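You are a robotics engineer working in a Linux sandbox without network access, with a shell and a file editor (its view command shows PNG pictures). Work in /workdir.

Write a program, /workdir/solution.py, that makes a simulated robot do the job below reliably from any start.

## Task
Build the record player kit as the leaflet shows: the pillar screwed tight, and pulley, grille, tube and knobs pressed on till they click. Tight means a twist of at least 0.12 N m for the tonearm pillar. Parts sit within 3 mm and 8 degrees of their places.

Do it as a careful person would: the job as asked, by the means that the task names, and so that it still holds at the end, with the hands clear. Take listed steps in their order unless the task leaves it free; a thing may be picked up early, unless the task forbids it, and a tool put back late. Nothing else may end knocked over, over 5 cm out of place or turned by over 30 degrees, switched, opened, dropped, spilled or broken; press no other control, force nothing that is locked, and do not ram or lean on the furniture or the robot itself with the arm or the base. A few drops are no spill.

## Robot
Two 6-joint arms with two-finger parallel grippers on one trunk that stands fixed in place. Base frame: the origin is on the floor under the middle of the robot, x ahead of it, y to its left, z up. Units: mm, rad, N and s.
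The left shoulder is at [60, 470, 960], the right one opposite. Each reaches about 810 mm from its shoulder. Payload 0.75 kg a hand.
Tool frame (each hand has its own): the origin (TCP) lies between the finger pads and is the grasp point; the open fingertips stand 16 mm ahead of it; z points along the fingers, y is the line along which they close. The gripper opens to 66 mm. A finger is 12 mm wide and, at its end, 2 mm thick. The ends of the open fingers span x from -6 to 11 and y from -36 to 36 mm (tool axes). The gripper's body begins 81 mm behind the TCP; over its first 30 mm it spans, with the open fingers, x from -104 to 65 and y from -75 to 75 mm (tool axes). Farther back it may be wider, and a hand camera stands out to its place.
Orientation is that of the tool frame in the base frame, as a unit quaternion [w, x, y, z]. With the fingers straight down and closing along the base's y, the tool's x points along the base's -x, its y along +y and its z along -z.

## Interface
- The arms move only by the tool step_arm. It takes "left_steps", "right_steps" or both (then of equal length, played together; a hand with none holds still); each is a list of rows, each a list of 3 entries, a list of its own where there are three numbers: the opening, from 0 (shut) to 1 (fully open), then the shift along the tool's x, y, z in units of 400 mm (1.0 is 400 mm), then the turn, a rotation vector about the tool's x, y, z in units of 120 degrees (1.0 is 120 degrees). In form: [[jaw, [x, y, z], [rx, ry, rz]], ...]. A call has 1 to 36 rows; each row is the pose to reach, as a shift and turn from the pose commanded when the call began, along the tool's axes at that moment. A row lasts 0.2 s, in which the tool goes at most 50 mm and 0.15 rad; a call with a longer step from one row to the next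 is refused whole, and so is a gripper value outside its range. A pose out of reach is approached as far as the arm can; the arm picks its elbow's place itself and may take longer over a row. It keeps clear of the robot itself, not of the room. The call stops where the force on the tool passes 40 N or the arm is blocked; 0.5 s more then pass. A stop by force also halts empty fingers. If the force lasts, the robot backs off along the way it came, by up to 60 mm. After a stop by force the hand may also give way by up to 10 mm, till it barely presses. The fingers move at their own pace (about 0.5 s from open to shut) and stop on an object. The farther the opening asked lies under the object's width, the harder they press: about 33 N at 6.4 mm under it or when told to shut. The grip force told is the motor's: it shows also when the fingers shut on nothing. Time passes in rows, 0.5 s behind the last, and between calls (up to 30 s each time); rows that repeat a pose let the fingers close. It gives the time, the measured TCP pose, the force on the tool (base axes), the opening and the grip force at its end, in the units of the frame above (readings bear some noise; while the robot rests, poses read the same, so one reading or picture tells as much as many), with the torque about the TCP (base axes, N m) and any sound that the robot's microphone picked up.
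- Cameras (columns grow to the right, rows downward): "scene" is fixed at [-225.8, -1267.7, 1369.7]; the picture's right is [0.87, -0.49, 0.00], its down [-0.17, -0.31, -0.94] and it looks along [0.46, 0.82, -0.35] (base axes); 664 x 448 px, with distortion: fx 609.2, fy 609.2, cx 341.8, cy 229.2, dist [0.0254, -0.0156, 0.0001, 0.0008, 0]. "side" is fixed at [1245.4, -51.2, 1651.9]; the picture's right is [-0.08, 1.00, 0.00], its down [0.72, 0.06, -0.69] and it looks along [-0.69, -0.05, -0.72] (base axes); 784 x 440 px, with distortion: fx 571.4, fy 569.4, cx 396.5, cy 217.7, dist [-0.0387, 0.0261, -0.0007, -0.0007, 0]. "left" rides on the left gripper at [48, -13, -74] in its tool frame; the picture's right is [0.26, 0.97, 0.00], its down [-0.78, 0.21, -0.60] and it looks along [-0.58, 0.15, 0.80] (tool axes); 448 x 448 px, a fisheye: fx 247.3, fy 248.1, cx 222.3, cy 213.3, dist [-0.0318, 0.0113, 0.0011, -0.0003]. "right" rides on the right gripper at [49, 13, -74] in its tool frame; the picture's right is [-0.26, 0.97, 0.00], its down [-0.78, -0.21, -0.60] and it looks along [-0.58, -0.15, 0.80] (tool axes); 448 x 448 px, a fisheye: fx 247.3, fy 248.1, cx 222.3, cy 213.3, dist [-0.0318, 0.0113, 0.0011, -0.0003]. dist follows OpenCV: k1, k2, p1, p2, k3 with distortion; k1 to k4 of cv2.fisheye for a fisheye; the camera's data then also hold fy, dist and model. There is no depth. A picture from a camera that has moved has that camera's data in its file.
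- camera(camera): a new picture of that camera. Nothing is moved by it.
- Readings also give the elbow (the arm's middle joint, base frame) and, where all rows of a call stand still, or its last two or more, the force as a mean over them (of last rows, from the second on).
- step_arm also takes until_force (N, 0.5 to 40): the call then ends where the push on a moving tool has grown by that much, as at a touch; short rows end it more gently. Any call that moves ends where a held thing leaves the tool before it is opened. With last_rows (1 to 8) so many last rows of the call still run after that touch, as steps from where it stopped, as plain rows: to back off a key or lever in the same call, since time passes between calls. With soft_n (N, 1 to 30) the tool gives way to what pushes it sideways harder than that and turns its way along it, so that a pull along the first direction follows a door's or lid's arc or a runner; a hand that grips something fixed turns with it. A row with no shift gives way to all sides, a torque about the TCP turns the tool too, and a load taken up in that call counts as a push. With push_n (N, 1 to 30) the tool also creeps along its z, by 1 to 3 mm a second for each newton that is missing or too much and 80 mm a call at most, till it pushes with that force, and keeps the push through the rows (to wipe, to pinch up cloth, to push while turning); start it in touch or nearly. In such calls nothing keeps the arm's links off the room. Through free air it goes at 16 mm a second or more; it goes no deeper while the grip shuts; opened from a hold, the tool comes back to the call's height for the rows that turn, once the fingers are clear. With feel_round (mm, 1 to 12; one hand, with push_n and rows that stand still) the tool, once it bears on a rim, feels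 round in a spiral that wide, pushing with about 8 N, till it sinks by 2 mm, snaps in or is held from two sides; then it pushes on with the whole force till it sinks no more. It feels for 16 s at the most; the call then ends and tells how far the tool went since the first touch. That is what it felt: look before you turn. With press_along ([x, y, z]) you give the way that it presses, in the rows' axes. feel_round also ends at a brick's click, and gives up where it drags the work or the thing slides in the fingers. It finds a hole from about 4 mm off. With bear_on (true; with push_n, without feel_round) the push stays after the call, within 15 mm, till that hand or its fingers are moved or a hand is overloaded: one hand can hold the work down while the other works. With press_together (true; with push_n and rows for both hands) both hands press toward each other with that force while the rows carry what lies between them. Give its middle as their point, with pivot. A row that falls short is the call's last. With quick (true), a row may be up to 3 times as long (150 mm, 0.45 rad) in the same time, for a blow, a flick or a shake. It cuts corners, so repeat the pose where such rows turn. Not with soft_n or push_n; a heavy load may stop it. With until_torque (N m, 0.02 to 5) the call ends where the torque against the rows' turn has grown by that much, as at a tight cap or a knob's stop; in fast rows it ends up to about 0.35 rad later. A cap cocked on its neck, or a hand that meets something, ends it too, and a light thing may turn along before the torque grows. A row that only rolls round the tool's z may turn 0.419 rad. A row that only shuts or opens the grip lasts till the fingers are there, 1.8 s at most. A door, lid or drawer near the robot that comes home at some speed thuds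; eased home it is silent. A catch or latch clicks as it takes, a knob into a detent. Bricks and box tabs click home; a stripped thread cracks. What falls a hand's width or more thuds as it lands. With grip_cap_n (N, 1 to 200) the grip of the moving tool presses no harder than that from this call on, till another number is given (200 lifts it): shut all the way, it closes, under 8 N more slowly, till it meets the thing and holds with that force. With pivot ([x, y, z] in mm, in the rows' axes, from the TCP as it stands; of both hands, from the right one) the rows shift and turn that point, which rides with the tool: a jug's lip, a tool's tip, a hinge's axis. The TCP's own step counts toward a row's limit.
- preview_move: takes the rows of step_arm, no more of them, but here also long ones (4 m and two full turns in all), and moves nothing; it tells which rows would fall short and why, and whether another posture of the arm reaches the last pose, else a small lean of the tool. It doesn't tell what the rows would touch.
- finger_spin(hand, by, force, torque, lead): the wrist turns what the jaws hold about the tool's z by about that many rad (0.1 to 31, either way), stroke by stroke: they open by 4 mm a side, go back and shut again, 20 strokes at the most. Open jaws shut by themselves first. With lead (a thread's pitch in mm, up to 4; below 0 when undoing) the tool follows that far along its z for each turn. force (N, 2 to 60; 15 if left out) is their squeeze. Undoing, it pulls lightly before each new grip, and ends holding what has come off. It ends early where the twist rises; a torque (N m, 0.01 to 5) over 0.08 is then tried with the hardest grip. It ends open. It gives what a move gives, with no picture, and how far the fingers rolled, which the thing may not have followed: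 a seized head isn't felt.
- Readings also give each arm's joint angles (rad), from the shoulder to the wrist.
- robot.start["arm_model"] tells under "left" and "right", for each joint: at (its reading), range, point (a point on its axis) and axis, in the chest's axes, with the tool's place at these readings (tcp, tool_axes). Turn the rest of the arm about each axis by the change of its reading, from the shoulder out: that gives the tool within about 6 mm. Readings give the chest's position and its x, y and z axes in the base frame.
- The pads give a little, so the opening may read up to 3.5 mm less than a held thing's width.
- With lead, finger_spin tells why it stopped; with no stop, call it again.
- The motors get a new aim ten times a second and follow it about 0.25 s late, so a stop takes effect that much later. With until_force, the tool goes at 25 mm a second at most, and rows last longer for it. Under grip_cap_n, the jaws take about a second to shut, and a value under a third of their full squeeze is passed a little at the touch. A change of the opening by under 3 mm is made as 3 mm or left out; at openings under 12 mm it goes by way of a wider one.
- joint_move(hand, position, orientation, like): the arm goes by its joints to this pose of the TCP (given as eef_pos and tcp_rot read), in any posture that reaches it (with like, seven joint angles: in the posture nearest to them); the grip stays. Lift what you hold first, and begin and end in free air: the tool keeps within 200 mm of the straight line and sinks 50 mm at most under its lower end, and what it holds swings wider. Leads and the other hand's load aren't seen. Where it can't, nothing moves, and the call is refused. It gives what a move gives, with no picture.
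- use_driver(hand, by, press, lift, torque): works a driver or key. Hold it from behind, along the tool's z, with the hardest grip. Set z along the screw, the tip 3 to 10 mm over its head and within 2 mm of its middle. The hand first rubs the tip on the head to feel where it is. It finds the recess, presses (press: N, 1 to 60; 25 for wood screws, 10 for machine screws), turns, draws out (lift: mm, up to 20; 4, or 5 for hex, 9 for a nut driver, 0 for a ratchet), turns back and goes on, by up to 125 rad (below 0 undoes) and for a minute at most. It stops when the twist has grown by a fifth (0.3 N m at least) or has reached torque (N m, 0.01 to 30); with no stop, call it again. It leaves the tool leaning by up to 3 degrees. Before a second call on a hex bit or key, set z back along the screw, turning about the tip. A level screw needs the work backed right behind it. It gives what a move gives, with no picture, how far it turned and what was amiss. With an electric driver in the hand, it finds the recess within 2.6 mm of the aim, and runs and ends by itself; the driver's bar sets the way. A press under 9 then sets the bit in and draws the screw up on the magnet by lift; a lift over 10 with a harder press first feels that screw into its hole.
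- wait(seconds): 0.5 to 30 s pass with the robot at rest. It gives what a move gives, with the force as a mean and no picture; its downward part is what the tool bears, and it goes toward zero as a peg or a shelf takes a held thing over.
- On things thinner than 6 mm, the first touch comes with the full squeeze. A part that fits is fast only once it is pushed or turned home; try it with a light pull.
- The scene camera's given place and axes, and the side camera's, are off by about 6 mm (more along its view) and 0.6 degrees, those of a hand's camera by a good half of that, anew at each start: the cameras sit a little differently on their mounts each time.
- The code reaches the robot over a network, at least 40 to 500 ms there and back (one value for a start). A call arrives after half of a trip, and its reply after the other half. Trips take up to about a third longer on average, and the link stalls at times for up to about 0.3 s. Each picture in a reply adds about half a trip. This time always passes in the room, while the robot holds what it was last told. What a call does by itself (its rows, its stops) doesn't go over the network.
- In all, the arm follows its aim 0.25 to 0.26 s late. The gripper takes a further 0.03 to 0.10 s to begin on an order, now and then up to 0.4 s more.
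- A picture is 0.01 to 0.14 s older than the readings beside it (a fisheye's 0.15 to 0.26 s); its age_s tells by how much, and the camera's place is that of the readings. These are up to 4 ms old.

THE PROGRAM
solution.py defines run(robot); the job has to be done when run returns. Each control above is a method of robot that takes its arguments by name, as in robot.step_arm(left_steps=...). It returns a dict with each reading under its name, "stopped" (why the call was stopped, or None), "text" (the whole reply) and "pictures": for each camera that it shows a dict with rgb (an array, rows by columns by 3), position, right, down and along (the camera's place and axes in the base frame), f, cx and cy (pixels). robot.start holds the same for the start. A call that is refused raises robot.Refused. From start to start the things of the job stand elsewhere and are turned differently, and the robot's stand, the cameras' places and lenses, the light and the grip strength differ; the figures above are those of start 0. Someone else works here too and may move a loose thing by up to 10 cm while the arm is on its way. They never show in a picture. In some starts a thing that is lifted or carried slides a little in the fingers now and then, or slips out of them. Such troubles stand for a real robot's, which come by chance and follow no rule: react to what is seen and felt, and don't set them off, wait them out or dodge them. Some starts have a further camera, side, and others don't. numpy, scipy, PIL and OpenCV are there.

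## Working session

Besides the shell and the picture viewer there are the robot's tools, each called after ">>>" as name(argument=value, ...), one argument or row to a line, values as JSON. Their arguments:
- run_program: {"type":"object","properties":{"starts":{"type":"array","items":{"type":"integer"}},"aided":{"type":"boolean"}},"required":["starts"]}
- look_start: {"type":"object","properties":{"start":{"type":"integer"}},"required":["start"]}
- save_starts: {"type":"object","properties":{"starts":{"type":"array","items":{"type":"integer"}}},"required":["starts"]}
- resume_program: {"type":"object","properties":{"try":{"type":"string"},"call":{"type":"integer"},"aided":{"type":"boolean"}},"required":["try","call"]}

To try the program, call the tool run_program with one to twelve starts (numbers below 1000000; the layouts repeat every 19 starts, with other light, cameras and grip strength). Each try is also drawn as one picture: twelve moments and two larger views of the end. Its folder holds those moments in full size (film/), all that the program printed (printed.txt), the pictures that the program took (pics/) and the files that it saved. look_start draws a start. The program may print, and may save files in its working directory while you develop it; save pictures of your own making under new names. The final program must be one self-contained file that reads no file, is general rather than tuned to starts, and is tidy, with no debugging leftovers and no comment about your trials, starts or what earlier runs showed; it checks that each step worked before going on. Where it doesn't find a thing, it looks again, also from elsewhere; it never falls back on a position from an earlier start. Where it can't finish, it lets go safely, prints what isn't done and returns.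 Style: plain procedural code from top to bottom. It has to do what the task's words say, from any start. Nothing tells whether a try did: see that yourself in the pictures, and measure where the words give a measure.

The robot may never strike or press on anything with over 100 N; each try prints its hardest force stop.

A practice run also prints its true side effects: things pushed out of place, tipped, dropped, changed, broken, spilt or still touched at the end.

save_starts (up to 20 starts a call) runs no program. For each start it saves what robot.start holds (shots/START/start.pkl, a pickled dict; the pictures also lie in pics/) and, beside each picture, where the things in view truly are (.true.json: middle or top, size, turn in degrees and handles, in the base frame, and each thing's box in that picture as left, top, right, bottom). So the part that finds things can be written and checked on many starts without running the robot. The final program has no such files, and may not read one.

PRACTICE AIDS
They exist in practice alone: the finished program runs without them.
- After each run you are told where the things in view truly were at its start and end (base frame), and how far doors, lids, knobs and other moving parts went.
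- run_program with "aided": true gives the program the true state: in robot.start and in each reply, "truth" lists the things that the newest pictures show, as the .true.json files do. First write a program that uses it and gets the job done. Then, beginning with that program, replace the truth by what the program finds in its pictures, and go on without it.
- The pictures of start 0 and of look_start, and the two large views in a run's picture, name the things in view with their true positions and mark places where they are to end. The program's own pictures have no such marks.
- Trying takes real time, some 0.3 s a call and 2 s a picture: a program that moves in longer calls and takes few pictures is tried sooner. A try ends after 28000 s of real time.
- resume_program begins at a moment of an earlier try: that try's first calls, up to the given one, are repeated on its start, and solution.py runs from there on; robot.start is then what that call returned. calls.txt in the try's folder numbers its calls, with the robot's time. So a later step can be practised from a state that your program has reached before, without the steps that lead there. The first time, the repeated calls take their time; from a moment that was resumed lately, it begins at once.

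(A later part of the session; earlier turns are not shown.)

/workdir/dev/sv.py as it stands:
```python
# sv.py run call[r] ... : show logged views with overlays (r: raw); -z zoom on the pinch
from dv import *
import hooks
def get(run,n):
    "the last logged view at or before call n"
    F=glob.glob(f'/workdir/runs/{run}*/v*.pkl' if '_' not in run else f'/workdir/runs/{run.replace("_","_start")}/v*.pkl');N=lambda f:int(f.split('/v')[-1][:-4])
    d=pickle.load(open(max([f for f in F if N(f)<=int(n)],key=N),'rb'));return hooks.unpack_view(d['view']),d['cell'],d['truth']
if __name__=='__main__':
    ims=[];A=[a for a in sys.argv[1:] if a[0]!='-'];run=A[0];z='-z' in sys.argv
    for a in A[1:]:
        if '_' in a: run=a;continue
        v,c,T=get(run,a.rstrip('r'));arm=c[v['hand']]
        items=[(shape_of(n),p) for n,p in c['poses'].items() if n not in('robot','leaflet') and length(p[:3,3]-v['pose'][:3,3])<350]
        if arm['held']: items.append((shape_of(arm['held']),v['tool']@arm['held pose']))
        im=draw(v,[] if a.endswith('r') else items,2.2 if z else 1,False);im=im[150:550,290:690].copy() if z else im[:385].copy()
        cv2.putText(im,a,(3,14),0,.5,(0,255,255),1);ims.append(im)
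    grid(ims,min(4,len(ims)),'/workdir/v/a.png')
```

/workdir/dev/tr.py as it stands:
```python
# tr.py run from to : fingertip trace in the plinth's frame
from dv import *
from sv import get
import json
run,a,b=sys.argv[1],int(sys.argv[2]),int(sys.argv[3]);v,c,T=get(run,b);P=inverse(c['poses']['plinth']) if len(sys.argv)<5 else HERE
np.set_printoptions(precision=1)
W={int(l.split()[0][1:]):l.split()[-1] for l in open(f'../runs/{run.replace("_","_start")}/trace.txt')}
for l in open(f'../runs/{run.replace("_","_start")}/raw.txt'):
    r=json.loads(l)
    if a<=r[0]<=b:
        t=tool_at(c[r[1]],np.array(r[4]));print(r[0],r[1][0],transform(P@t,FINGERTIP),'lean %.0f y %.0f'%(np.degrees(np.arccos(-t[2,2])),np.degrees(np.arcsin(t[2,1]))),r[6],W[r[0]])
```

>>> run_program(
  starts=[7604,7606,7607,7609,7618,7610,7615,7602,7613,7611],
  aided=true,
)

```text
start 7604: the program ran to its end; ended at 2784 s after 1879 calls; force stops 0; side effects: none; picture: runs/045_start7604/film.png
truly, at the start (base frame, mm): player plinth middle [482.0, 3.0, 772.0], turned -170.0 degrees; brass bearing bush middle [442.0, 506.0, 753.0], turned -71.0 degrees; small motor middle [480.0, 176.0, 755.0], turned -7.0 degrees; rubber idler wheel middle [515.0, -383.0, 751.0], turned -90.0 degrees; drive hub middle [370.0, 351.0, 765.0], turned -109.0 degrees; turntable platter middle [600.0, 330.0, 765.0], turned 0.0 degrees; singles adapter middle [444.0, -404.0, 751.0], turned -160.0 degrees; forked arm rest middle [590.0, -260.0, 782.0], turned -90.0 degrees; tonearm middle [547.0, -195.0, 764.0], turned -90.0 degrees; counterweight middle [550.0, -256.0, 758.0], turned -177.0 degrees; pickup cartridge middle [535.0, -319.0, 758.0], turned 159.0 degrees; small speaker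 middle [665.0, -383.0, 758.0], turned -90.0 degrees; motor pulley middle [564.0, -156.0, 747.0], turned 104.0 degrees; tonearm pillar middle [582.0, -353.0, 770.0], turned 9.0 degrees; speaker grille middle [590.0, -383.0, 753.0], turned -90.0 degrees; amplifier tube middle [760.0, -392.0, 751.0], turned -41.0 degrees
truly, at the end (base frame, mm): player plinth middle [339.0, -25.0, 772.0], turned -170.0 degrees; brass bearing bush middle [392.0, -16.0, 777.0], turned 116.0 degrees; small motor middle [435.0, 29.0, 781.0], turned -43.0 degrees; rubber idler wheel middle [426.0, 8.0, 798.0], turned 134.0 degrees; drive hub middle [392.0, -15.0, 800.0], turned 29.0 degrees; turntable platter middle [392.0, -15.0, 812.0], turned 40.0 degrees; singles adapter middle [392.0, -15.0, 822.0], turned 117.0 degrees; forked arm rest middle [280.0, -7.0, 802.0], turned -172.0 degrees; tonearm middle [286.0, -43.0, 832.0], turned -170.0 degrees; counterweight middle [300.0, -123.0, 832.0], turned -170.0 degrees; pickup cartridge middle [272.0, 39.0, 833.0], turned -169.0 degrees; small speaker middle [240.0, -116.0, 778.0], turned -105.0 degrees; motor pulley middle [435.0, 29.0, 797.0], turned 57.0 degrees; tonearm pillar middle [295.0, -96.0, 804.0], turned 171.0 degrees; speaker grille middle [241.0, -115.0, 788.0], turned -47.0 degrees; amplifier tube middle [224.0, -49.0, 792.0], turned -146.0 degrees

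start 7606: the program ran to its end; ended at 2330 s after 1610 calls; force stops 0; side effects: none; picture: runs/045_start7606/film.png
truly, at the start (base frame, mm): player plinth middle [479.0, -19.0, 772.0], turned 167.0 degrees; brass bearing bush middle [470.0, 212.0, 759.0], turned -88.0 degrees; small motor middle [413.0, 131.0, 755.0], turned -136.0 degrees; rubber idler wheel middle [515.0, -433.0, 751.0], turned -90.0 degrees; drive hub middle [462.0, 326.0, 770.0], turned 166.0 degrees; turntable platter middle [600.0, 280.0, 765.0], turned 0.0 degrees; singles adapter middle [412.0, -236.0, 751.0], turned 78.0 degrees; forked arm rest middle [590.0, -310.0, 782.0], turned -90.0 degrees; tonearm middle [547.0, -245.0, 764.0], turned -90.0 degrees; counterweight middle [650.0, -337.0, 758.0], turned 140.0 degrees; pickup cartridge middle [541.0, -364.0, 758.0], turned -115.0 degrees; small speaker middle [674.0, -406.0, 758.0], turned 21.0 degrees; motor pulley middle [714.0, -333.0, 747.0], turned 89.0 degrees; tonearm pillar middle [636.0, -296.0, 757.0], turned -79.0 degrees; speaker grille middle [590.0, -433.0, 753.0], turned -90.0 degrees; amplifier tube middle [743.0, -289.0, 751.0], turned 168.0 degrees
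truly, at the end (base frame, mm): player plinth middle [350.0, -26.0, 772.0], turned 165.0 degrees; brass bearing bush middle [403.0, -40.0, 777.0], turned 78.0 degrees; small motor middle [461.0, -18.0, 781.0], turned -115.0 degrees; rubber idler wheel middle [443.0, -33.0, 798.0], turned -8.0 degrees; drive hub middle [402.0, -40.0, 800.0], turned 91.0 degrees; turntable platter middle [402.0, -40.0, 812.0], turned 9.0 degrees; singles adapter middle [402.0, -40.0, 822.0], turned 174.0 degrees; forked arm rest middle [303.0, 16.0, 802.0], turned 165.0 degrees; tonearm middle [294.0, -19.0, 832.0], turned 166.0 degrees; counterweight middle [274.0, -98.0, 832.0], turned 166.0 degrees; pickup cartridge middle [314.0, 61.0, 833.0], turned 166.0 degrees; small speaker middle [223.0, -66.0, 778.0], turned 123.0 degrees; motor pulley middle [461.0, -18.0, 797.0], turned -70.0 degrees; tonearm pillar middle [280.0, -71.0, 804.0], turned -58.0 degrees; speaker grille middle [223.0, -66.0, 788.0], turned -75.0 degrees; amplifier tube middle [240.0, -1.0, 804.0], turned 94.0 degrees

start 7607: the program ran to its end; ended at 2596 s after 1926 calls; force stops 0; side effects: none; picture: runs/045_start7607/film.png
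truly, at the start (base frame, mm): player plinth middle [476.0, -34.0, 772.0], turned -174.0 degrees; brass bearing bush middle [502.0, 162.0, 759.0], turned 85.0 degrees; small motor middle [363.0, 219.0, 755.0], turned 101.0 degrees; rubber idler wheel middle [725.0, -335.0, 745.0], turned -46.0 degrees; drive hub middle [356.0, 308.0, 762.0], turned -52.0 degrees; turntable platter middle [600.0, 280.0, 765.0], turned 0.0 degrees; singles adapter middle [405.0, -467.0, 750.0], turned -104.0 degrees; forked arm rest middle [590.0, -310.0, 782.0], turned -90.0 degrees; tonearm middle [547.0, -245.0, 764.0], turned -90.0 degrees; counterweight middle [687.0, -255.0, 758.0], turned -56.0 degrees; pickup cartridge middle [705.0, -152.0, 748.0], turned 15.0 degrees; small speaker middle [665.0, -433.0, 758.0], turned -90.0 degrees; motor pulley middle [538.0, -382.0, 753.0], turned 32.0 degrees; tonearm pillar middle [626.0, -290.0, 757.0], turned -139.0 degrees; speaker grille middle [590.0, -433.0, 753.0], turned -90.0 degrees; amplifier tube middle [629.0, -359.0, 756.0], turned -168.0 degrees
truly, at the end (base frame, mm): player plinth middle [329.0, -3.0, 772.0], turned 180.0 degrees; brass bearing bush middle [384.0, -4.0, 777.0], turned 60.0 degrees; small motor middle [434.0, 32.0, 781.0], turned -170.0 degrees; rubber idler wheel middle [422.0, 14.0, 798.0], turned 18.0 degrees; drive hub middle [385.0, -4.0, 800.0], turned -92.0 degrees; turntable platter middle [385.0, -5.0, 812.0], turned -134.0 degrees; singles adapter middle [385.0, -4.0, 822.0], turned -40.0 degrees; forked arm rest middle [275.0, 25.0, 802.0], turned 180.0 degrees; tonearm middle [275.0, -12.0, 832.0], turned 180.0 degrees; counterweight middle [274.0, -93.0, 832.0], turned 0.0 degrees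; pickup cartridge middle [232.0, 172.0, 748.0], turned -67.0 degrees; small speaker middle [665.0, -433.0, 758.0], turned -90.0 degrees; motor pulley middle [434.0, 32.0, 797.0], turned -118.0 degrees; tonearm pillar middle [274.0, -65.0, 804.0], turned -76.0 degrees; speaker grille middle [590.0, -433.0, 753.0], turned -90.0 degrees; amplifier tube middle [628.0, -359.0, 756.0], turned -168.0 degrees

start 7609: the program ran to its end; ended at 2433 s after 1803 calls; force stops 0; side effects: none; picture: runs/045_start7609/film.png
truly, at the start (base frame, mm): player plinth middle [531.0, 69.0, 772.0], turned 79.0 degrees; brass bearing bush middle [460.0, 477.0, 759.0], turned 145.0 degrees; small motor middle [407.0, 334.0, 766.0], turned -122.0 degrees; rubber idler wheel middle [515.0, -333.0, 751.0], turned -90.0 degrees; drive hub middle [436.0, 401.0, 777.0], turned -87.0 degrees; turntable platter middle [595.0, 409.0, 765.0], turned 3.0 degrees; singles adapter middle [423.0, -332.0, 751.0], turned -1.0 degrees; forked arm rest middle [590.0, -210.0, 782.0], turned -90.0 degrees; tonearm middle [547.0, -145.0, 764.0], turned -90.0 degrees; counterweight middle [693.0, -136.0, 758.0], turned -15.0 degrees; pickup cartridge middle [590.0, -270.0, 760.0], turned -90.0 degrees; small speaker middle [693.0, -325.0, 758.0], turned 1.0 degrees; motor pulley middle [554.0, -258.0, 753.0], turned -18.0 degrees; tonearm pillar middle [720.0, -186.0, 752.0], turned -38.0 degrees; speaker grille middle [577.0, -324.0, 753.0], turned 8.0 degrees; amplifier tube middle [756.0, -258.0, 751.0], turned -171.0 degrees
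truly, at the end (base frame, mm): player plinth middle [326.0, 51.0, 772.0], turned 73.0 degrees; brass bearing bush middle [309.0, -2.0, 777.0], turned 86.0 degrees; small motor middle [329.0, -60.0, 781.0], turned -126.0 degrees; rubber idler wheel middle [315.0, -42.0, 798.0], turned -43.0 degrees; drive hub middle [310.0, -1.0, 800.0], turned -132.0 degrees; turntable platter middle [309.0, -1.0, 812.0], turned 27.0 degrees; singles adapter middle [309.0, -2.0, 822.0], turned 22.0 degrees; forked arm rest middle [369.0, 96.0, 802.0], turned -107.0 degrees; tonearm middle [334.0, 107.0, 832.0], turned 73.0 degrees; counterweight middle [257.0, 129.0, 832.0], turned 73.0 degrees; pickup cartridge middle [413.0, 83.0, 833.0], turned -107.0 degrees; small speaker middle [290.0, 179.0, 778.0], turned -4.0 degrees; motor pulley middle [329.0, -60.0, 797.0], turned 107.0 degrees; tonearm pillar middle [283.0, 122.0, 804.0], turned -92.0 degrees; speaker grille middle [290.0, 179.0, 788.0], turned 100.0 degrees; amplifier tube middle [354.0, 160.0, 804.0], turned 97.0 degrees

start 7618: the program ran to its end; ended at 2444 s after 1694 calls; force stops 0; side effects: none; picture: runs/045_start7618/film.png
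truly, at the start (base frame, mm): player plinth middle [506.0, -33.0, 772.0], turned 176.0 degrees; brass bearing bush middle [693.0, 166.0, 759.0], turned 160.0 degrees; small motor middle [488.0, 169.0, 766.0], turned 123.0 degrees; rubber idler wheel middle [510.0, -407.0, 751.0], turned -174.0 degrees; drive hub middle [449.0, 287.0, 777.0], turned -91.0 degrees; turntable platter middle [609.0, 284.0, 765.0], turned -1.0 degrees; singles adapter middle [440.0, -433.0, 751.0], turned -90.0 degrees; forked arm rest middle [590.0, -310.0, 782.0], turned -90.0 degrees; tonearm middle [547.0, -245.0, 764.0], turned -90.0 degrees; counterweight middle [679.0, -241.0, 758.0], turned 114.0 degrees; pickup cartridge middle [677.0, -286.0, 758.0], turned -11.0 degrees; small speaker middle [665.0, -433.0, 758.0], turned -90.0 degrees; motor pulley middle [555.0, -333.0, 753.0], turned 177.0 degrees; tonearm pillar middle [549.0, -292.0, 757.0], turned 2.0 degrees; speaker grille middle [590.0, -433.0, 753.0], turned -90.0 degrees; amplifier tube middle [691.0, -330.0, 757.0], turned -113.0 degrees
truly, at the end (base frame, mm): player plinth middle [350.0, -27.0, 772.0], turned 169.0 degrees; brass bearing bush middle [404.0, -38.0, 777.0], turned 171.0 degrees; small motor middle [460.0, -12.0, 781.0], turned -178.0 degrees; rubber idler wheel middle [443.0, -28.0, 798.0], turned -104.0 degrees; drive hub middle [404.0, -38.0, 800.0], turned 69.0 degrees; turntable platter middle [404.0, -38.0, 812.0], turned 33.0 degrees; singles adapter middle [404.0, -38.0, 822.0], turned -88.0 degrees; forked arm rest middle [301.0, 12.0, 802.0], turned 169.0 degrees; tonearm middle [294.0, -24.0, 832.0], turned 169.0 degrees; counterweight middle [279.0, -103.0, 832.0], turned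 169.0 degrees; pickup cartridge middle [309.0, 58.0, 834.0], turned 169.0 degrees; small speaker middle [226.0, -75.0, 778.0], turned -78.0 degrees; motor pulley middle [460.0, -12.0, 797.0], turned 153.0 degrees; tonearm pillar middle [284.0, -77.0, 804.0], turned -128.0 degrees; speaker grille middle [226.0, -75.0, 788.0], turned -82.0 degrees; amplifier tube middle [239.0, -10.0, 804.0], turned -1.0 degrees

start 7610: the program ran to its end; ended at 3404 s after 2126 calls; force stops 1, the hardest at 43 N; side effects: none; picture: runs/045_start7610/film.png
truly, at the start (base frame, mm): player plinth middle [463.0, -19.0, 772.0], turned 12.0 degrees; brass bearing bush middle [562.0, 452.0, 753.0], turned 67.0 degrees; small motor middle [480.0, 341.0, 766.0], turned 1.0 degrees; rubber idler wheel middle [515.0, -433.0, 751.0], turned -90.0 degrees; drive hub middle [446.0, 265.0, 777.0], turned 85.0 degrees; turntable platter middle [596.0, 277.0, 765.0], turned 1.0 degrees; singles adapter middle [416.0, -422.0, 751.0], turned 135.0 degrees; forked arm rest middle [590.0, -310.0, 782.0], turned -90.0 degrees; tonearm middle [547.0, -245.0, 764.0], turned -90.0 degrees; counterweight middle [630.0, -350.0, 758.0], turned 64.0 degrees; pickup cartridge middle [536.0, -298.0, 758.0], turned -92.0 degrees; small speaker middle [665.0, -433.0, 758.0], turned -90.0 degrees; motor pulley middle [686.0, -357.0, 753.0], turned -99.0 degrees; tonearm pillar middle [689.0, -168.0, 751.0], turned -127.0 degrees; speaker grille middle [590.0, -433.0, 753.0], turned -90.0 degrees; amplifier tube middle [737.0, -252.0, 751.0], turned -126.0 degrees
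truly, at the end (base frame, mm): player plinth middle [366.0, -42.0, 772.0], turned 13.0 degrees; brass bearing bush middle [313.0, -55.0, 777.0], turned 124.0 degrees; small motor middle [273.0, -100.0, 781.0], turned -63.0 degrees; rubber idler wheel middle [281.0, -79.0, 798.0], turned -63.0 degrees; drive hub middle [313.0, -55.0, 800.0], turned 107.0 degrees; turntable platter middle [313.0, -56.0, 812.0], turned -151.0 degrees; singles adapter middle [312.0, -55.0, 822.0], turned 139.0 degrees; forked arm rest middle [426.0, -56.0, 802.0], turned -167.0 degrees; tonearm middle [417.0, -20.0, 832.0], turned 13.0 degrees; counterweight middle [399.0, 58.0, 832.0], turned 13.0 degrees; pickup cartridge middle [436.0, -101.0, 833.0], turned 13.0 degrees; small speaker middle [459.0, 55.0, 778.0], turned -58.0 degrees; motor pulley middle [273.0, -100.0, 797.0], turned -8.0 degrees; tonearm pillar middle [405.0, 32.0, 804.0], turned 155.0 degrees; speaker grille middle [459.0, 54.0, 788.0], turned -129.0 degrees; amplifier tube middle [474.0, -11.0, 804.0], turned -148.0 degrees

start 7615: the program ran to its end; ended at 2749 s after 1872 calls; force stops 0; side effects: none; picture: runs/045_start7615/film.png
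truly, at the start (base frame, mm): player plinth middle [550.0, 20.0, 772.0], turned -90.0 degrees; brass bearing bush middle [464.0, 404.0, 759.0], turned 47.0 degrees; small motor middle [619.0, 195.0, 755.0], turned -160.0 degrees; rubber idler wheel middle [531.0, -358.0, 751.0], turned 57.0 degrees; drive hub middle [388.0, 340.0, 766.0], turned -106.0 degrees; turntable platter middle [588.0, 340.0, 765.0], turned 1.0 degrees; singles adapter middle [405.0, -378.0, 751.0], turned -24.0 degrees; forked arm rest middle [590.0, -260.0, 782.0], turned -90.0 degrees; tonearm middle [547.0, -195.0, 764.0], turned -90.0 degrees; counterweight middle [629.0, -143.0, 749.0], turned -4.0 degrees; pickup cartridge middle [555.0, -266.0, 758.0], turned 0.0 degrees; small speaker middle [665.0, -383.0, 758.0], turned -90.0 degrees; motor pulley middle [709.0, -227.0, 747.0], turned 117.0 degrees; tonearm pillar middle [632.0, -310.0, 757.0], turned 146.0 degrees; speaker grille middle [590.0, -383.0, 753.0], turned -90.0 degrees; amplifier tube middle [727.0, -321.0, 751.0], turned -66.0 degrees
truly, at the end (base frame, mm): player plinth middle [284.0, 14.0, 772.0], turned -90.0 degrees; brass bearing bush middle [284.0, 70.0, 777.0], turned 2.0 degrees; small motor middle [249.0, 120.0, 781.0], turned 123.0 degrees; rubber idler wheel middle [267.0, 107.0, 798.0], turned 46.0 degrees; drive hub middle [284.0, 70.0, 800.0], turned -178.0 degrees; turntable platter middle [285.0, 69.0, 812.0], turned -151.0 degrees; singles adapter middle [284.0, 70.0, 822.0], turned 75.0 degrees; forked arm rest middle [256.0, -40.0, 802.0], turned -90.0 degrees; tonearm middle [293.0, -40.0, 832.0], turned -91.0 degrees; counterweight middle [373.0, -41.0, 832.0], turned 89.0 degrees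; pickup cartridge middle [210.0, -39.0, 833.0], turned -91.0 degrees; small speaker middle [356.0, -98.0, 778.0], turned -14.0 degrees; motor pulley middle [249.0, 120.0, 797.0], turned -95.0 degrees; tonearm pillar middle [346.0, -41.0, 804.0], turned -68.0 degrees; speaker grille middle [356.0, -98.0, 788.0], turned -39.0 degrees; amplifier tube middle [289.0, -98.0, 804.0], turned 38.0 degrees

start 7602: the program ran to its end; ended at 2383 s after 1808 calls; force stops 0; side effects: none; picture: runs/045_start7602/film.png
truly, at the start (base frame, mm): player plinth middle [546.0, 12.0, 772.0], turned 3.0 degrees; brass bearing bush middle [477.0, 347.0, 759.0], turned -25.0 degrees; small motor middle [476.0, 216.0, 766.0], turned 113.0 degrees; rubber idler wheel middle [515.0, -433.0, 751.0], turned -90.0 degrees; drive hub middle [489.0, 291.0, 770.0], turned -36.0 degrees; turntable platter middle [611.0, 276.0, 765.0], turned 1.0 degrees; singles adapter middle [440.0, -433.0, 751.0], turned -90.0 degrees; forked arm rest middle [590.0, -310.0, 782.0], turned -90.0 degrees; tonearm middle [547.0, -245.0, 764.0], turned -90.0 degrees; counterweight middle [678.0, -169.0, 752.0], turned 128.0 degrees; pickup cartridge middle [540.0, -376.0, 758.0], turned -85.0 degrees; small speaker middle [724.0, -432.0, 751.0], turned -73.0 degrees; motor pulley middle [680.0, -227.0, 753.0], turned 7.0 degrees; tonearm pillar middle [556.0, -158.0, 751.0], turned -72.0 degrees; speaker grille middle [590.0, -433.0, 753.0], turned -90.0 degrees; amplifier tube middle [628.0, -367.0, 757.0], turned -37.0 degrees
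truly, at the end (base frame, mm): player plinth middle [349.0, -48.0, 772.0], turned 2.0 degrees; brass bearing bush middle [294.0, -50.0, 777.0], turned -61.0 degrees; small motor middle [245.0, -88.0, 781.0], turned -5.0 degrees; rubber idler wheel middle [258.0, -68.0, 798.0], turned 31.0 degrees; drive hub middle [294.0, -51.0, 800.0], turned -174.0 degrees; turntable platter middle [295.0, -51.0, 812.0], turned 17.0 degrees; singles adapter middle [295.0, -51.0, 822.0], turned -63.0 degrees; forked arm rest middle [405.0, -74.0, 802.0], turned -178.0 degrees; tonearm middle [405.0, -37.0, 832.0], turned 3.0 degrees; counterweight middle [401.0, 43.0, 832.0], turned -177.0 degrees; pickup cartridge middle [408.0, -120.0, 833.0], turned 2.0 degrees; small speaker middle [459.0, 27.0, 778.0], turned -70.0 degrees; motor pulley middle [245.0, -88.0, 797.0], turned -107.0 degrees; tonearm pillar middle [402.0, 16.0, 804.0], turned -73.0 degrees; speaker grille middle [459.0, 27.0, 788.0], turned -32.0 degrees; amplifier tube middle [461.0, -40.0, 804.0], turned -44.0 degrees

start 7613: the program ran to its end; ended at 1929 s after 1402 calls; force stops 0; side effects: none; picture: runs/045_start7613/film.png
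truly, at the start (base frame, mm): player plinth middle [551.0, -21.0, 772.0], turned -91.0 degrees; brass bearing bush middle [458.0, 223.0, 763.0], turned 174.0 degrees; small motor middle [472.0, 320.0, 766.0], turned 93.0 degrees; rubber idler wheel middle [508.0, -307.0, 754.0], turned 53.0 degrees; drive hub middle [409.0, 335.0, 776.0], turned 88.0 degrees; turntable platter middle [598.0, 299.0, 765.0], turned -4.0 degrees; singles adapter middle [504.0, -374.0, 751.0], turned -132.0 degrees; forked arm rest middle [590.0, -310.0, 782.0], turned -90.0 degrees; tonearm middle [547.0, -245.0, 764.0], turned -90.0 degrees; counterweight middle [569.0, -183.0, 749.0], turned -6.0 degrees; pickup cartridge middle [740.0, -318.0, 748.0], turned -29.0 degrees; small speaker middle [717.0, -438.0, 755.0], turned -46.0 degrees; motor pulley middle [631.0, -339.0, 753.0], turned 99.0 degrees; tonearm pillar middle [625.0, -288.0, 757.0], turned 143.0 degrees; speaker grille middle [614.0, -414.0, 753.0], turned 148.0 degrees; amplifier tube middle [744.0, -375.0, 751.0], turned 179.0 degrees
truly, at the end (base frame, mm): player plinth middle [298.0, -44.0, 772.0], turned -88.0 degrees; brass bearing bush middle [296.0, 11.0, 777.0], turned 113.0 degrees; small motor middle [259.0, 60.0, 781.0], turned 53.0 degrees; rubber idler wheel middle [278.0, 47.0, 798.0], turned 152.0 degrees; drive hub middle [296.0, 11.0, 800.0], turned 47.0 degrees; turntable platter middle [297.0, 11.0, 812.0], turned 30.0 degrees; singles adapter middle [297.0, 11.0, 822.0], turned -9.0 degrees; forked arm rest middle [272.0, -102.0, 802.0], turned -88.0 degrees; tonearm middle [309.0, -101.0, 832.0], turned -86.0 degrees; counterweight middle [392.0, -95.0, 832.0], turned -86.0 degrees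; pickup cartridge middle [567.0, 34.0, 748.0], turned 154.0 degrees; small speaker middle [717.0, -438.0, 755.0], turned -46.0 degrees; motor pulley middle [259.0, 60.0, 797.0], turned -122.0 degrees; tonearm pillar middle [362.0, -97.0, 804.0], turned 37.0 degrees; speaker grille middle [614.0, -414.0, 753.0], turned 148.0 degrees; amplifier tube middle [741.0, -377.0, 750.0], turned 177.0 degrees

start 7611: the program ran to its end; ended at 2060 s after 1545 calls; force stops 0; side effects: none; picture: runs/045_start7611/film.png
truly, at the start (base frame, mm): player plinth middle [555.0, 77.0, 772.0], turned -89.0 degrees; brass bearing bush middle [543.0, 499.0, 759.0], turned -2.0 degrees; small motor middle [461.0, 328.0, 766.0], turned 154.0 degrees; rubber idler wheel middle [515.0, -333.0, 751.0], turned -90.0 degrees; drive hub middle [431.0, 392.0, 777.0], turned 104.0 degrees; turntable platter middle [600.0, 380.0, 765.0], turned 0.0 degrees; singles adapter middle [408.0, -304.0, 751.0], turned 46.0 degrees; forked arm rest middle [590.0, -210.0, 782.0], turned -90.0 degrees; tonearm middle [547.0, -145.0, 764.0], turned -90.0 degrees; counterweight middle [693.0, -237.0, 758.0], turned -121.0 degrees; pickup cartridge middle [632.0, -280.0, 758.0], turned 78.0 degrees; small speaker middle [665.0, -333.0, 758.0], turned -90.0 degrees; motor pulley middle [532.0, -278.0, 753.0], turned -165.0 degrees; tonearm pillar middle [679.0, -192.0, 757.0], turned -124.0 degrees; speaker grille middle [590.0, -333.0, 753.0], turned -90.0 degrees; amplifier tube middle [652.0, -90.0, 750.0], turned -48.0 degrees
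truly, at the end (base frame, mm): player plinth middle [294.0, 41.0, 772.0], turned -89.0 degrees; brass bearing bush middle [293.0, 97.0, 777.0], turned -70.0 degrees; small motor middle [258.0, 146.0, 781.0], turned 74.0 degrees; rubber idler wheel middle [276.0, 133.0, 798.0], turned 168.0 degrees; drive hub middle [294.0, 96.0, 800.0], turned 61.0 degrees; turntable platter middle [294.0, 96.0, 812.0], turned 29.0 degrees; singles adapter middle [294.0, 97.0, 822.0], turned 165.0 degrees; forked arm rest middle [267.0, -15.0, 802.0], turned -88.0 degrees; tonearm middle [304.0, -15.0, 832.0], turned -88.0 degrees; counterweight middle [384.0, -12.0, 832.0], turned -88.0 degrees; pickup cartridge middle [221.0, -18.0, 833.0], turned -89.0 degrees; small speaker middle [367.0, -70.0, 778.0], turned -31.0 degrees; motor pulley middle [258.0, 146.0, 797.0], turned 54.0 degrees; tonearm pillar middle [357.0, -13.0, 804.0], turned -71.0 degrees; speaker grille middle [367.0, -70.0, 788.0], turned -41.0 degrees; amplifier tube middle [300.0, -71.0, 804.0], turned 148.0 degrees
```

```bash
cd /workdir; python3 dev/sum.py 045
```

```text
7602 L2 platter: call 1806, clock 2379, cpu 287, real 4452 | 209:spot pillar NOT FOUND; 1475:knob 1 is upside down; The record player is built. | picks {'knob 1': 2} | off {}
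7604 L4 platter: call 1877, clock 2778, cpu 262, real 4932 | 1672:heard: pop; The record player is built. | picks {'bush': 2, 'pulley': 5, 'cartridge': 3} | off {}
7606 L6 platter: call 1608, clock 2324, cpu 269, real 4139 | 142:spot platter t0 true off [-13 12 -0] t0; 142:spot bush t0 true off [-11 8 -0] t0; 142:spot cartridge t1 true off [3 10 0] t0; 156:spot hub t43 true off [-14 8 -0] t44; 156:spot grille t0 true off [6 11 -0] t0; 156:spot tonearm t0 true off [1 10 1] t0; 156:spot rest t0 true off [2 11 1] t0; 156:spot pulley t89 true off [3 14 -0] t90; 156:spot speaker t2 true off [4 13 0] t2; 156:spot tube t91 true off [2 15 0] t92; 183:spot pillar t90 true off [2 12 -1] t90; 183:spot counterweight t89 true off [3 13 -0] t63; The record player is built. | picks {'pulley': 2, 'cartridge': 3} | off {}
7607 L7 counterweight: call 1924, clock 2590, cpu 332, real 4015 | 1227:inspect counterweight NOT SEEN; 1378:spot counterweight NOT FOUND; 1478:spot counterweight t78 true off [-294 -323 71] t7; 1478:fingers missed the counterweight; 1627:spot counterweight t68 true off [-332 -326 67] t7; 1627:fingers missed the counterweight; 1776:spot counterweight t82 true off [-338 -438 73] t7; 1776:fingers missed the counterweight; 1925:spot counterweight NOT FOUND; Not done: counterweight, cartridge, tube | picks {'hub': 2, 'tonearm': 3, 'counterweight': 4, 'cartridge': 2} | off {'platter': ([-1.0, 3.0, 1.0], 2), 'counterweight': ([2.0, 2.0, -2.0], 9)}
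7609 L9 platter: call 1801, clock 2427, cpu 284, real 4541 | 226:FORCESTOP; 391:pulley is not where it was; 1156:FORCESTOP; The record player is built. | picks {'pulley': 2, 'counterweight': 2, 'speaker': 2, 'grille': 2, 'knob 1': 2, 'knob 2': 2} | off {}
7610 L10 platter: call 2124, clock 3398, cpu 338, real 5899 | 140:spot idler t0 true off [10 2 -0] t0; 182:spot hub NOT FOUND; 195:spot speaker t1 true off [10 4 0] t0; 276:spot hub NOT FOUND; 735:hub is not where it was; 1731:knob 1 is upside down; 1906:FORCESTOP; The record player is built. | picks {'bush': 2, 'hub': 3, 'knob 1': 3} | off {}
7611 L11 platter: call 1543, clock 2053, cpu 241, real 4050 | 1096:tube is not where it was; The record player is built. | picks {'tube': 3} | off {'cartridge': ([3.0, 0.0, 0.0], 0)}
7613 L13 tonearm: call 1400, clock 1924, cpu 329, real 3324 | 1001:inspect tonearm NOT SEEN; 1011:inspect tonearm NOT SEEN; 1061:spot tonearm NOT FOUND; 1160:spot tonearm t0 true off [-294 338 66] t25; 1160:fingers missed the tonearm; 1294:tonearm couldn't be taken as it lay; 1306:inspect tonearm NOT SEEN; 1364:counterweight is not where it was; Not done: tonearm, counterweight, cartri | picks {'tonearm': 4, 'counterweight': 2} | off {'tonearm': ([4.0, -0.0, 4.0], 4)}
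7615 L15 platter: call 1870, clock 2743, cpu 292, real 5505 | 387:fingers missed the pulley; The record player is built. | picks {'motor': 2, 'pulley': 2, 'counterweight': 2, 'knob 2': 3} | off {}
7618 L18 tonearm: call 1692, clock 2438, cpu 275, real 4366 | 255:bush is not where it was; 602:platter is not held as it should be; The record player is built. | picks {'bush': 2, 'platter': 2, 'counterweight': 2, 'cartridge': 3} | off {}
```

```bash
cd /workdir && cat dev/lg.sh; dev/lg.sh 045_7604 1600 1720; cat runs/045_start7604/printed.txt | tail -30
```

```text
#!/bin/bash
# lg.sh run_start [from [to]] : compact log
f=/workdir/runs/${1/_/_start}/log.txt
awk -v a=${2:-0} -v b=${3:-99999} '{if(match($0,/^  #[0-9]+/))n=substr($0,4,RLENGTH-3)+0; if(n>=a&&n<=b)print}' $f | grep -v "^==" | grep -v "spot.*true off \[ *-\?[0-9]\. *-\?[0-9]\. *-\?[0-9]\.\]\|spot knob . at" | cut -c1-170 | sed 's/^ *//; s/  */ /g; s/\[ /[/g; s/ | row 2 ([a-z]* hand)//; s/\. / /g; s/\.\]/]/g; s/plan_//; s/reach_in //; s/true off/off/' | awk '/ (pick|inspect|slide|candidates|locate_plinth) |^Setback/{printf "\n"} {printf "%s; ",$0} END{print ""}'

#1605 inspect grille 0.40 at [112.3 72.2 7.4] err [0.3 -0.6 0.8] TRUE [111.3 72.8 8 ] tilt 0; 
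#1605 pick knob 1 right w22/22 pitch 7 lean 10 cost 0.2 at [396 -222 751] t17; #1616 grasp seen 0.37 miss [0 1.6 0.2] width 21.6; #1617 put seat lean 7; #1621 held 0.51 moved [-0.1 -0.3 -0.2] w 21.6 tilt 1/None; #1625 held 0.43 moved [-0 -0.1 0.1] w 21.6 tilt 0/None; entry [-0.4 -0.1 -1 ] [-0.3, -0.5, 6.7]; #1634 the right went: [0.2, -0.3, -8.3]: SANK; felt [-0.3 -0.4 -9.1] [0.9, 2.6, 1.9]; left [-0.3 -0 1.6] [-0.3, -1.4, 9.8]; 
#1651 inspect knob 1 0.49 at [117.6 -39.8 11 ] err [0.6 0 2.7] None; pressed 36 [-1.1 -2.6 2 ] [1.9, 4.2, 24.0]; #1672 heard: pop; 
#1682 inspect knob 1 0.45 at [117 -40.4 11.4] err [0.4 0.4 3.2] None; #1697 heard: snap; pressed 24 [-0 -0.5 0.6] [0.5, 2.0, 18.2]; 
#1711 inspect knob 1 0.44 at [116.6 -40.2 11.3] err [0.5 0.3 2.8] None; 
#1711 pick knob 2 right w22/22 pitch 0 lean 0 cost 0.2 at [463 -239 754] t0; 
```

```bash
cd /workdir && dev/lg.sh 045_7607 1000 1400 | cut -c1-220
```

```text
#1008 grasp seen 0.50 miss [0.4 0.1 0.6] width 21.2; [0, 0.2, 0.12, 0.13, 0.24, 0.35] [0.2 0.1 1.8] [-0.1 -0.1 -1.3]; 
#1025 inspect pillar 0.13 at [55.4 62 23 ] err [0.4 -0.2 0.7] TRUE [55 62 24] tilt 0; 
#1025 pick tonearm right w22/22 pitch 0 lean 1 cost 1.0 at [546 -248 763] t1 off [1 3 1] t0; #1036 grasp seen 0.37 miss [-0.2 0.9 0 ] width 20.6; #1037 put seat lean 0; #1041 held 0.30 moved [0.5 -0.9 1.1] w 20.6 tilt 0/
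#1072 inspect tonearm 0.50 at [55.1 9.1 50.8] err [0.1 -0.2 0.3] TRUE [55 9 52] tilt 0; 
#1072 pick counterweight right w24/24 pitch 60 lean 29 cost 0.6 at [686 -259 758] t89 off [1 4 -0] t11; #1085 grasp seen 0.41 miss [-1.9 -0.6 0.6] width 22.6; #1086 put seat lean 33; #1090 held 0.37 moved [0.2 0.3 -0.3] 
#1120 inspect tonearm 0.49 at [54.8 9.1 50.9] err [0.3 -0.1 0.2] TRUE [55 9 52] tilt 0; 
#1130 inspect counterweight 0.49 at [55.7 90.4 50.7] err [0.2 1.3 1.8] TRUE [56 90 52] tilt 5; 
#1130 pick cartridge right w24/24 pitch 120 lean 46 cost 24.6 at [704 -156 748] t74 off [1 4 -0] t74; #1143 grasp seen 0.40 miss [0.2 0.6 1.4] width 22.9; #1144 put stop [279 -230] lean 46; #1148 held 0.39 moved [0.1 -1 
#1169 inspect tonearm 0.46 at [54.9 9.2 51 ] err [0.2 -0 0.4] TRUE [55 9 52] tilt 0; 
#1179 inspect counterweight 0.41 at [55.8 90.3 50.7] err [0.1 1.2 0.5] TRUE [56 90 52] tilt 5; 
#1179 pick cartridge right w24/24 pitch 45 lean 29 cost 18.8 at [280 -232 748] t74 off [1 1 -0] t74; #1191 grasp seen 0.46 miss [-0.7 -0.4 1.8] width 22.9; #1192 put stop [233 166] lean 29; #1196 held 0.65 moved [0.1 -0.
#1217 inspect tonearm 0.27 at [57.2 115.1 50.1] err [106.2 -0.9 1 ] TRUE [51 10 58] tilt 5; 
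#1227 inspect counterweight NOT SEEN TRUE [57 91 50] tilt 9; 
#1227 pick tonearm right w22/22 pitch 0 lean 1 cost 0.9 at [272 -121 830] t1 off [6 108 8] t5; #1238 grasp seen 0.24 miss [0.2 0 1.2] width 20.6; #1239 put seat lean 0; #1243 held 0.20 moved [0.2 -0.5 -1 ] w 20.6 tilt 0/
#1276 inspect tonearm 0.38 at [55.4 115 50.4] err [106 -0.6 1.4] TRUE [56 115 52] tilt 0; 
#1276 pick tonearm right w22/22 pitch 0 lean 1 cost 0.9 at [273 -121 830] t1 off [-0 3 2] t0; #1286 grasp seen 0.34 miss [-0.4 -0.5 0.1] width 20.6; #1287 put seat lean 0; #1291 held 0.34 moved [0.1 0.8 -1.5] w 20.6 tilt
#1320 inspect tonearm 0.49 at [54.8 9.1 50.3] err [0.2 -0.7 0.8] TRUE [54 9 52] tilt 0; 
#1337 candidates counterweight [0.07, 0.07, 0.06]; #1352 examine counterweight 0.03; #1365 examine counterweight 0.03; #1378 examine counterweight 0.07; #1378 spot counterweight NOT FOUND true [[274.0, -93.0, 832.0], 7];
```

```bash
cd /workdir && dev/lg.sh 045_7613 820 1400 | cut -c1-220
```

```text
#835 grasp seen 0.46 miss [0.5 0.2 0.2] width 21.7; [0, 0.03, 0.07, 0.13, 0.11, 0.14, 0.09, 0.12, 0.11, 0.13, 0.08, 0.24, 0.21, 0.18, 0.26, 0.29, 0.29] [-0 -0.9 1.1] [-0.8 0.9 -0.9]; 
#863 inspect pillar 0.14 at [55.2 62.2 23.1] err [0.3 -0.2 0.7] TRUE [55.2 62.1 24 ] tilt 0; 
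#863 pick tonearm right w22/22 pitch 8 lean 8 cost 0.8 at [550 -242 763] t1 off [-3 -3 1] t0; #875 grasp seen 0.43 miss [-0.2 -1.2 0.9] width 20.8; #876 put seat lean 8; #880 held 0.49 moved [0.1 -0.4 -0.4] w 20.8 tilt 0
#910 inspect tonearm 0.47 at [55 9.1 51 ] err [0.1 0 0.4] TRUE [55.4 9.1 52 ] tilt 0; 
#910 pick counterweight right w24/24 pitch 52 lean 52 cost 1.9 at [572 -181 749] t0 off [-3 -8 -0] t90; #922 grasp seen 0.46 miss [0.2 0.9 0.8] width 22.6; #923 put seat lean 38; #928 held 0.38 moved [2 0.1 -1.2] w 22.6 
#959 inspect tonearm 0.48 at [55.7 8.3 50.7] err [0.9 -0.3 0.5] TRUE [55.3 8.1 52 ] tilt 0; 
#970 inspect counterweight 0.47 at [55.1 88.8 50.3] err [0.5 0.4 0.4] TRUE [55.1 89.1 52 ] tilt 75; 
#970 pick cartridge right w24/30 pitch 128 lean 52 cost 17.0 at [744 -314 748] t75 off [-4 -4 -0] t74; #982 grasp seen 0.48 miss [1 -0.8 2.3] width 23.2; #983 put stop [521 -6] lean 54; #987 held 0.19 moved [29.1 -2.5 -1
#1001 inspect tonearm NOT SEEN TRUE [51.6 -11.8 48 ] tilt 25; 
#1011 inspect tonearm NOT SEEN TRUE [51.6 -11.8 48 ] tilt 25; 
#1020 candidates tonearm [0.17, 0.12, 0.11]; #1033 examine tonearm 0.08; #1048 examine tonearm 0.03; #1061 examine tonearm 0.06; #1061 spot tonearm NOT FOUND true [[288.0, -96.0, 828.0], 25]; 
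#1120 candidates tonearm [0.15, 0.13, 0.12]; #1134 examine tonearm 0.09; #1147 examine tonearm 0.07; #1160 examine tonearm 0.08; #1160 spot tonearm at [582 -434 762] t0 off [-294 338 66] t25; 
#1160 pick tonearm right w22/22 pitch 0 lean 0 cost 0.1 at [582 -434 762] t0 off [-294 338 66] t25; 
Setback: the fingers missed the tonearm; #1176 track_plinth NONE; 
#1180 locate_plinth [300.5 -42.5] yaw -88.0; 
#1258 candidates tonearm [0.14, 0.08, 0.07]; #1271 examine tonearm 0.37; 
#1271 pick tonearm left w22/28 pitch 180 lean 25 cost inf at [291 -95 827] t155 off [-3 -1 1] t25; #1294 rake tonearm; 
Setback: the tonearm couldn't be taken as it lay; 
#1296 locate_plinth [299.7 -42.4] yaw -88.0; 
#1306 inspect tonearm NOT SEEN TRUE [61.8 -8.2 9 ] tilt 4; 
#1316 pick tonearm right w8/8 pitch 7 lean 10 cost 4.4 at [294 -105 787] t3 off [-2 -1 2] t4; #1328 grasp seen 0.37 miss [2.5 1.5 0.7] width 6.2; #1329 put seat lean 7; #1333 held 0.29 moved [-0.1 -2.7 -0.5] w 6.2 tilt 0
#1364 inspect tonearm 0.40 at [54.9 9.2 51 ] err [0.2 0 0.2] TRUE [54.4 9.1 52 ] tilt 0; 
#1364 pick counterweight right w24/30 pitch 82 lean 18 cost 3.3 at [372 -71 794] t72 off [21 -25 38] t76; 
Setback: the counterweight is not where it was; 
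#1369 locate_plinth [300.6 -42.4] yaw -87.9; 
#1379 inspect tonearm 0.45 at [59.2 9.3 55 ] err [4.3 4 3.9] TRUE [59.3 8.9 56 ] tilt 4; pressed 36 [0.4 0.3 -0.4] [2.5, 3.4, 29.0]; Not done: tonearm, counterweight, cartridge, tube, speaker, grille, knob 1, knob 2; 
```

```bash
cd /workdir && dev/lg.sh 045_7607 1130 1230; echo; dev/lg.sh 045_7613 970 1005; echo; python3 dev/tr.py 045_7613 970 992 base; echo; dev/lg.sh 045_7604 1380 1605
```

```text
#1130 inspect counterweight 0.49 at [55.7 90.4 50.7] err [0.2 1.3 1.8] TRUE [56 90 52] tilt 5; 
#1130 pick cartridge right w24/24 pitch 120 lean 46 cost 24.6 at [704 -156 748] t74 off [1 4 -0] t74; #1143 grasp seen 0.40 miss [0.2 0.6 1.4] width 22.9; #1144 put stop [279 -230] lean 46; #1148 held 0.39 moved [0.1 -1 -0.6] w 22.9 tilt 74/73; 
#1169 inspect tonearm 0.46 at [54.9 9.2 51 ] err [0.2 -0 0.4] TRUE [55 9 52] tilt 0; 
#1179 inspect counterweight 0.41 at [55.8 90.3 50.7] err [0.1 1.2 0.5] TRUE [56 90 52] tilt 5; 
#1179 pick cartridge right w24/24 pitch 45 lean 29 cost 18.8 at [280 -232 748] t74 off [1 1 -0] t74; #1191 grasp seen 0.46 miss [-0.7 -0.4 1.8] width 22.9; #1192 put stop [233 166] lean 29; #1196 held 0.65 moved [0.1 -0.1 0.1] w 22.9 tilt 75/75; 
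#1217 inspect tonearm 0.27 at [57.2 115.1 50.1] err [106.2 -0.9 1 ] TRUE [51 10 58] tilt 5; 
#1227 inspect counterweight NOT SEEN TRUE [57 91 50] tilt 9; 
#1227 pick tonearm right w22/22 pitch 0 lean 1 cost 0.9 at [272 -121 830] t1 off [6 108 8] t5; 


#970 inspect counterweight 0.47 at [55.1 88.8 50.3] err [0.5 0.4 0.4] TRUE [55.1 89.1 52 ] tilt 75; 
#970 pick cartridge right w24/30 pitch 128 lean 52 cost 17.0 at [744 -314 748] t75 off [-4 -4 -0] t74; #982 grasp seen 0.48 miss [1 -0.8 2.3] width 23.2; #983 put stop [521 -6] lean 54; #987 held 0.19 moved [29.1 -2.5 -1.1] w 23.2 tilt 103/89; 
#1001 inspect tonearm NOT SEEN TRUE [51.6 -11.8 48 ] tilt 25; 



#1384 inspect cartridge 0.63 at [53.3 -74.2 52.1] err [0.3 0 0.1] TRUE [50.9 -74 53 ] tilt 0; 
#1384 pick tube right w22/22 pitch 128 lean 39 cost 8.8 at [766 -385 751] t91 off [-6 -7 0] t92; #1401 grasp seen 0.40 miss [-0.6 -0.7 0.6] width 20.4; #1402 put stop [289 -243] lean 39; #1406 held 0.29 moved [1.1 0.1 0.2] w 20.2 tilt 92/90; 
#1416 pick tube right w20/20 pitch 45 lean 48 cost 2.8 at [280 -264 751] t91 off [-6 -3 41] t90; #1431 grasp seen 0.22 miss [-0 0.2 0.7] width 19.3; #1432 put seat lean 45; #1436 held 0.15 moved [0.5 0.3 0.7] w 19.3 tilt 0/2; #1440 held 0.13 moved [0.5 -0.3 0.2] w 19.3 tilt 1/2; entry [-0.1 1.3 0.5] [-1.0, -0.8, 5.2]; #1447 the right went: [0.3, 1.0, -7.5]: SANK; felt [0.1 3.4 -6.5] [-1.6, -3.6, 2.2]; left [1 6.5 3.1] [-3.2, -8.7, 12.6]; 
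#1463 inspect tube 0.38 at [111.7 5 23.4] err [0.3 0.9 2.6] TRUE [111.7 5.7 25 ] tilt 0; #1475 grasp seen 0.35 miss [1.2 0.4 0.3] width 19.3; #1478 heard: snap; pressed 20 [-1.2 -2.2 -2.4] [-0.1, -1.2, 15.4]; 
#1491 inspect tube 0.33 at [111.7 5.1 22.6] err [0.3 0.1 2.5] TRUE [111.7 5.7 24 ] tilt 0; 
#1491 pick speaker right w42/42 pitch 15 lean 15 cost 0.7 at [672 -377 758] t0 off [-7 -6 0] t0; #1502 grasp seen 0.61 miss [0.5 -0.2 0.5] width 40.3; #1503 put seat lean 15; #1507 held 0.50 moved [-0.8 -0.7 -0.2] w 40.3 tilt 0/0; #1511 held 0.49 moved [-0.1 -0.1 0.1] w 40.3 tilt 0/1; entry [-0.1 0.2 -6 ] [0.7, 0.9, 1.8]; left [0.5 0.6 5 ] [-2.6, -2.8, 11.6]; 
#1534 inspect speaker 0.47 at [111.6 71.9 -2.9] err [0.4 -0.4 0.3] TRUE [111.3 72.8 -2 ] tilt 0; 
#1534 pick grille right w50/50 pitch 0 lean 0 cost 0.4 at [597 -378 753] t0 off [-7 -5 -0] t0; #1545 grasp seen 0.29 miss [-0.8 -0.6 0.8] width 49.0; #1546 put seat lean 0; #1550 held 0.48 moved [0.3 0.5 0.2] w 49.0 tilt 1/1; #1554 held 0.62 moved [-0.3 0 0.1] w 49.0 tilt 1/0; entry [0.3 0 -6.4] [-0.1, 1.0, 1.7]; left [0.6 0.5 -0.8] [-0.9, 0.3, 9.1]; 
#1578 inspect grille 0.51 at [111.9 71.9 8 ] err [0.2 -0 0.2] TRUE [111.3 72.8 9 ] tilt 0; #1592 heard: snap; pressed 24 [-0.1 -0.6 -1.2] [-0.8, -1.3, 18.3]; 
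#1605 inspect grille 0.40 at [112.3 72.2 7.4] err [0.3 -0.6 0.8] TRUE [111.3 72.8 8 ] tilt 0; 
#1605 pick knob 1 right w22/22 pitch 7 lean 10 cost 0.2 at [396 -222 751] t17; Traceback (most recent call last):
  File "/workdir/dev/tr.py", line 7, in <module>
    W={int(l.split()[0][1:]):l.split()[-1] for l in open(f'../runs/{run.replace("_","_start")}/trace.txt')}
                                                    ~~~~^^^^^^^^^^^^^^^^^^^^^^^^^^^^^^^^^^^^^^^^^^^^^^^^^^
FileNotFoundError: [Errno 2] No such file or directory: '../runs/045_start7613/trace.txt'
```

```bash
cd /workdir && python3 dev/tr.py 045_7607 1186 1212 base; echo; python3 dev/tr.py 045_7604 1651 1674 base; cat dev/tr.py dev/sv.py
```

```text
# tr.py run from to : fingertip trace in the plinth's frame
from dv import *
from sv import get
import json
run,a,b=sys.argv[1],int(sys.argv[2]),int(sys.argv[3]);v,c,T=get(run,b);P=inverse(c['poses']['plinth']) if len(sys.argv)<5 else HERE
np.set_printoptions(precision=1)
W={int(l.split()[0][1:]):l.split()[-1] for l in open(f'../runs/{run.replace("_","_start")}/trace.txt')}
for l in open(f'../runs/{run.replace("_","_start")}/raw.txt'):
    r=json.loads(l)
    if a<=r[0]<=b:
        t=tool_at(c[r[1]],np.array(r[4]));print(r[0],r[1][0],transform(P@t,FINGERTIP),'lean %.0f y %.0f'%(np.degrees(np.arccos(-t[2,2])),np.degrees(np.arcsin(t[2,1]))),r[6],W[r[0]])
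# sv.py run call[r] ... : show logged views with overlays (r: raw); -z zoom on the pinch
from dv import *
import hooks
def get(run,n):
    "the last logged view at or before call n"
    F=glob.glob(f'/workdir/runs/{run}*/v*.pkl' if '_' not in run else f'/workdir/runs/{run.replace("_","_start")}/v*.pkl');N=lambda f:int(f.split('/v')[-1][:-4])
    d=pickle.load(open(max([f for f in F if N(f)<=int(n)],key=N),'rb'));return hooks.unpack_view(d['view']),d['cell'],d['truth']
if __name__=='__main__':
    ims=[];A=[a for a in sys.argv[1:] if a[0]!='-'];run=A[0];z='-z' in sys.argv
    for a in A[1:]:
        if '_' in a: run=a;continue
        v,c,T=get(run,a.rstrip('r'));arm=c[v['hand']]
        items=[(shape_of(n),p) for n,p in c['poses'].items() if n not in('robot','leaflet') and length(p[:3,3]-v['pose'][:3,3])<350]
        if arm['held']: items.append((shape_of(arm['held']),v['tool']@arm['held pose']))
        im=draw(v,[] if a.endswith('r') else items,2.2 if z else 1,False);im=im[150:550,290:690].copy() if z else im[:385].copy()
        cv2.putText(im,a,(3,14),0,.5,(0,255,255),1);ims.append(im)
    grid(ims,min(4,len(ims)),'/workdir/v/a.png')Traceback (most recent call last):
  File "/workdir/dev/tr.py", line 7, in <module>
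    W={int(l.split()[0][1:]):l.split()[-1] for l in open(f'../runs/{run.replace("_","_start")}/trace.txt')}
                                                    ~~~~^^^^^^^^^^^^^^^^^^^^^^^^^^^^^^^^^^^^^^^^^^^^^^^^^^
FileNotFoundError: [Errno 2] No such file or directory: '../runs/045_start7607/trace.txt'
Traceback (most recent call last):
  File "/workdir/dev/tr.py", line 7, in <module>
    W={int(l.split()[0][1:]):l.split()[-1] for l in open(f'../runs/{run.replace("_","_start")}/trace.txt')}
                                                    ~~~~^^^^^^^^^^^^^^^^^^^^^^^^^^^^^^^^^^^^^^^^^^^^^^^^^^
FileNotFoundError: [Errno 2] No such file or directory: '../runs/045_start7604/trace.txt'
```

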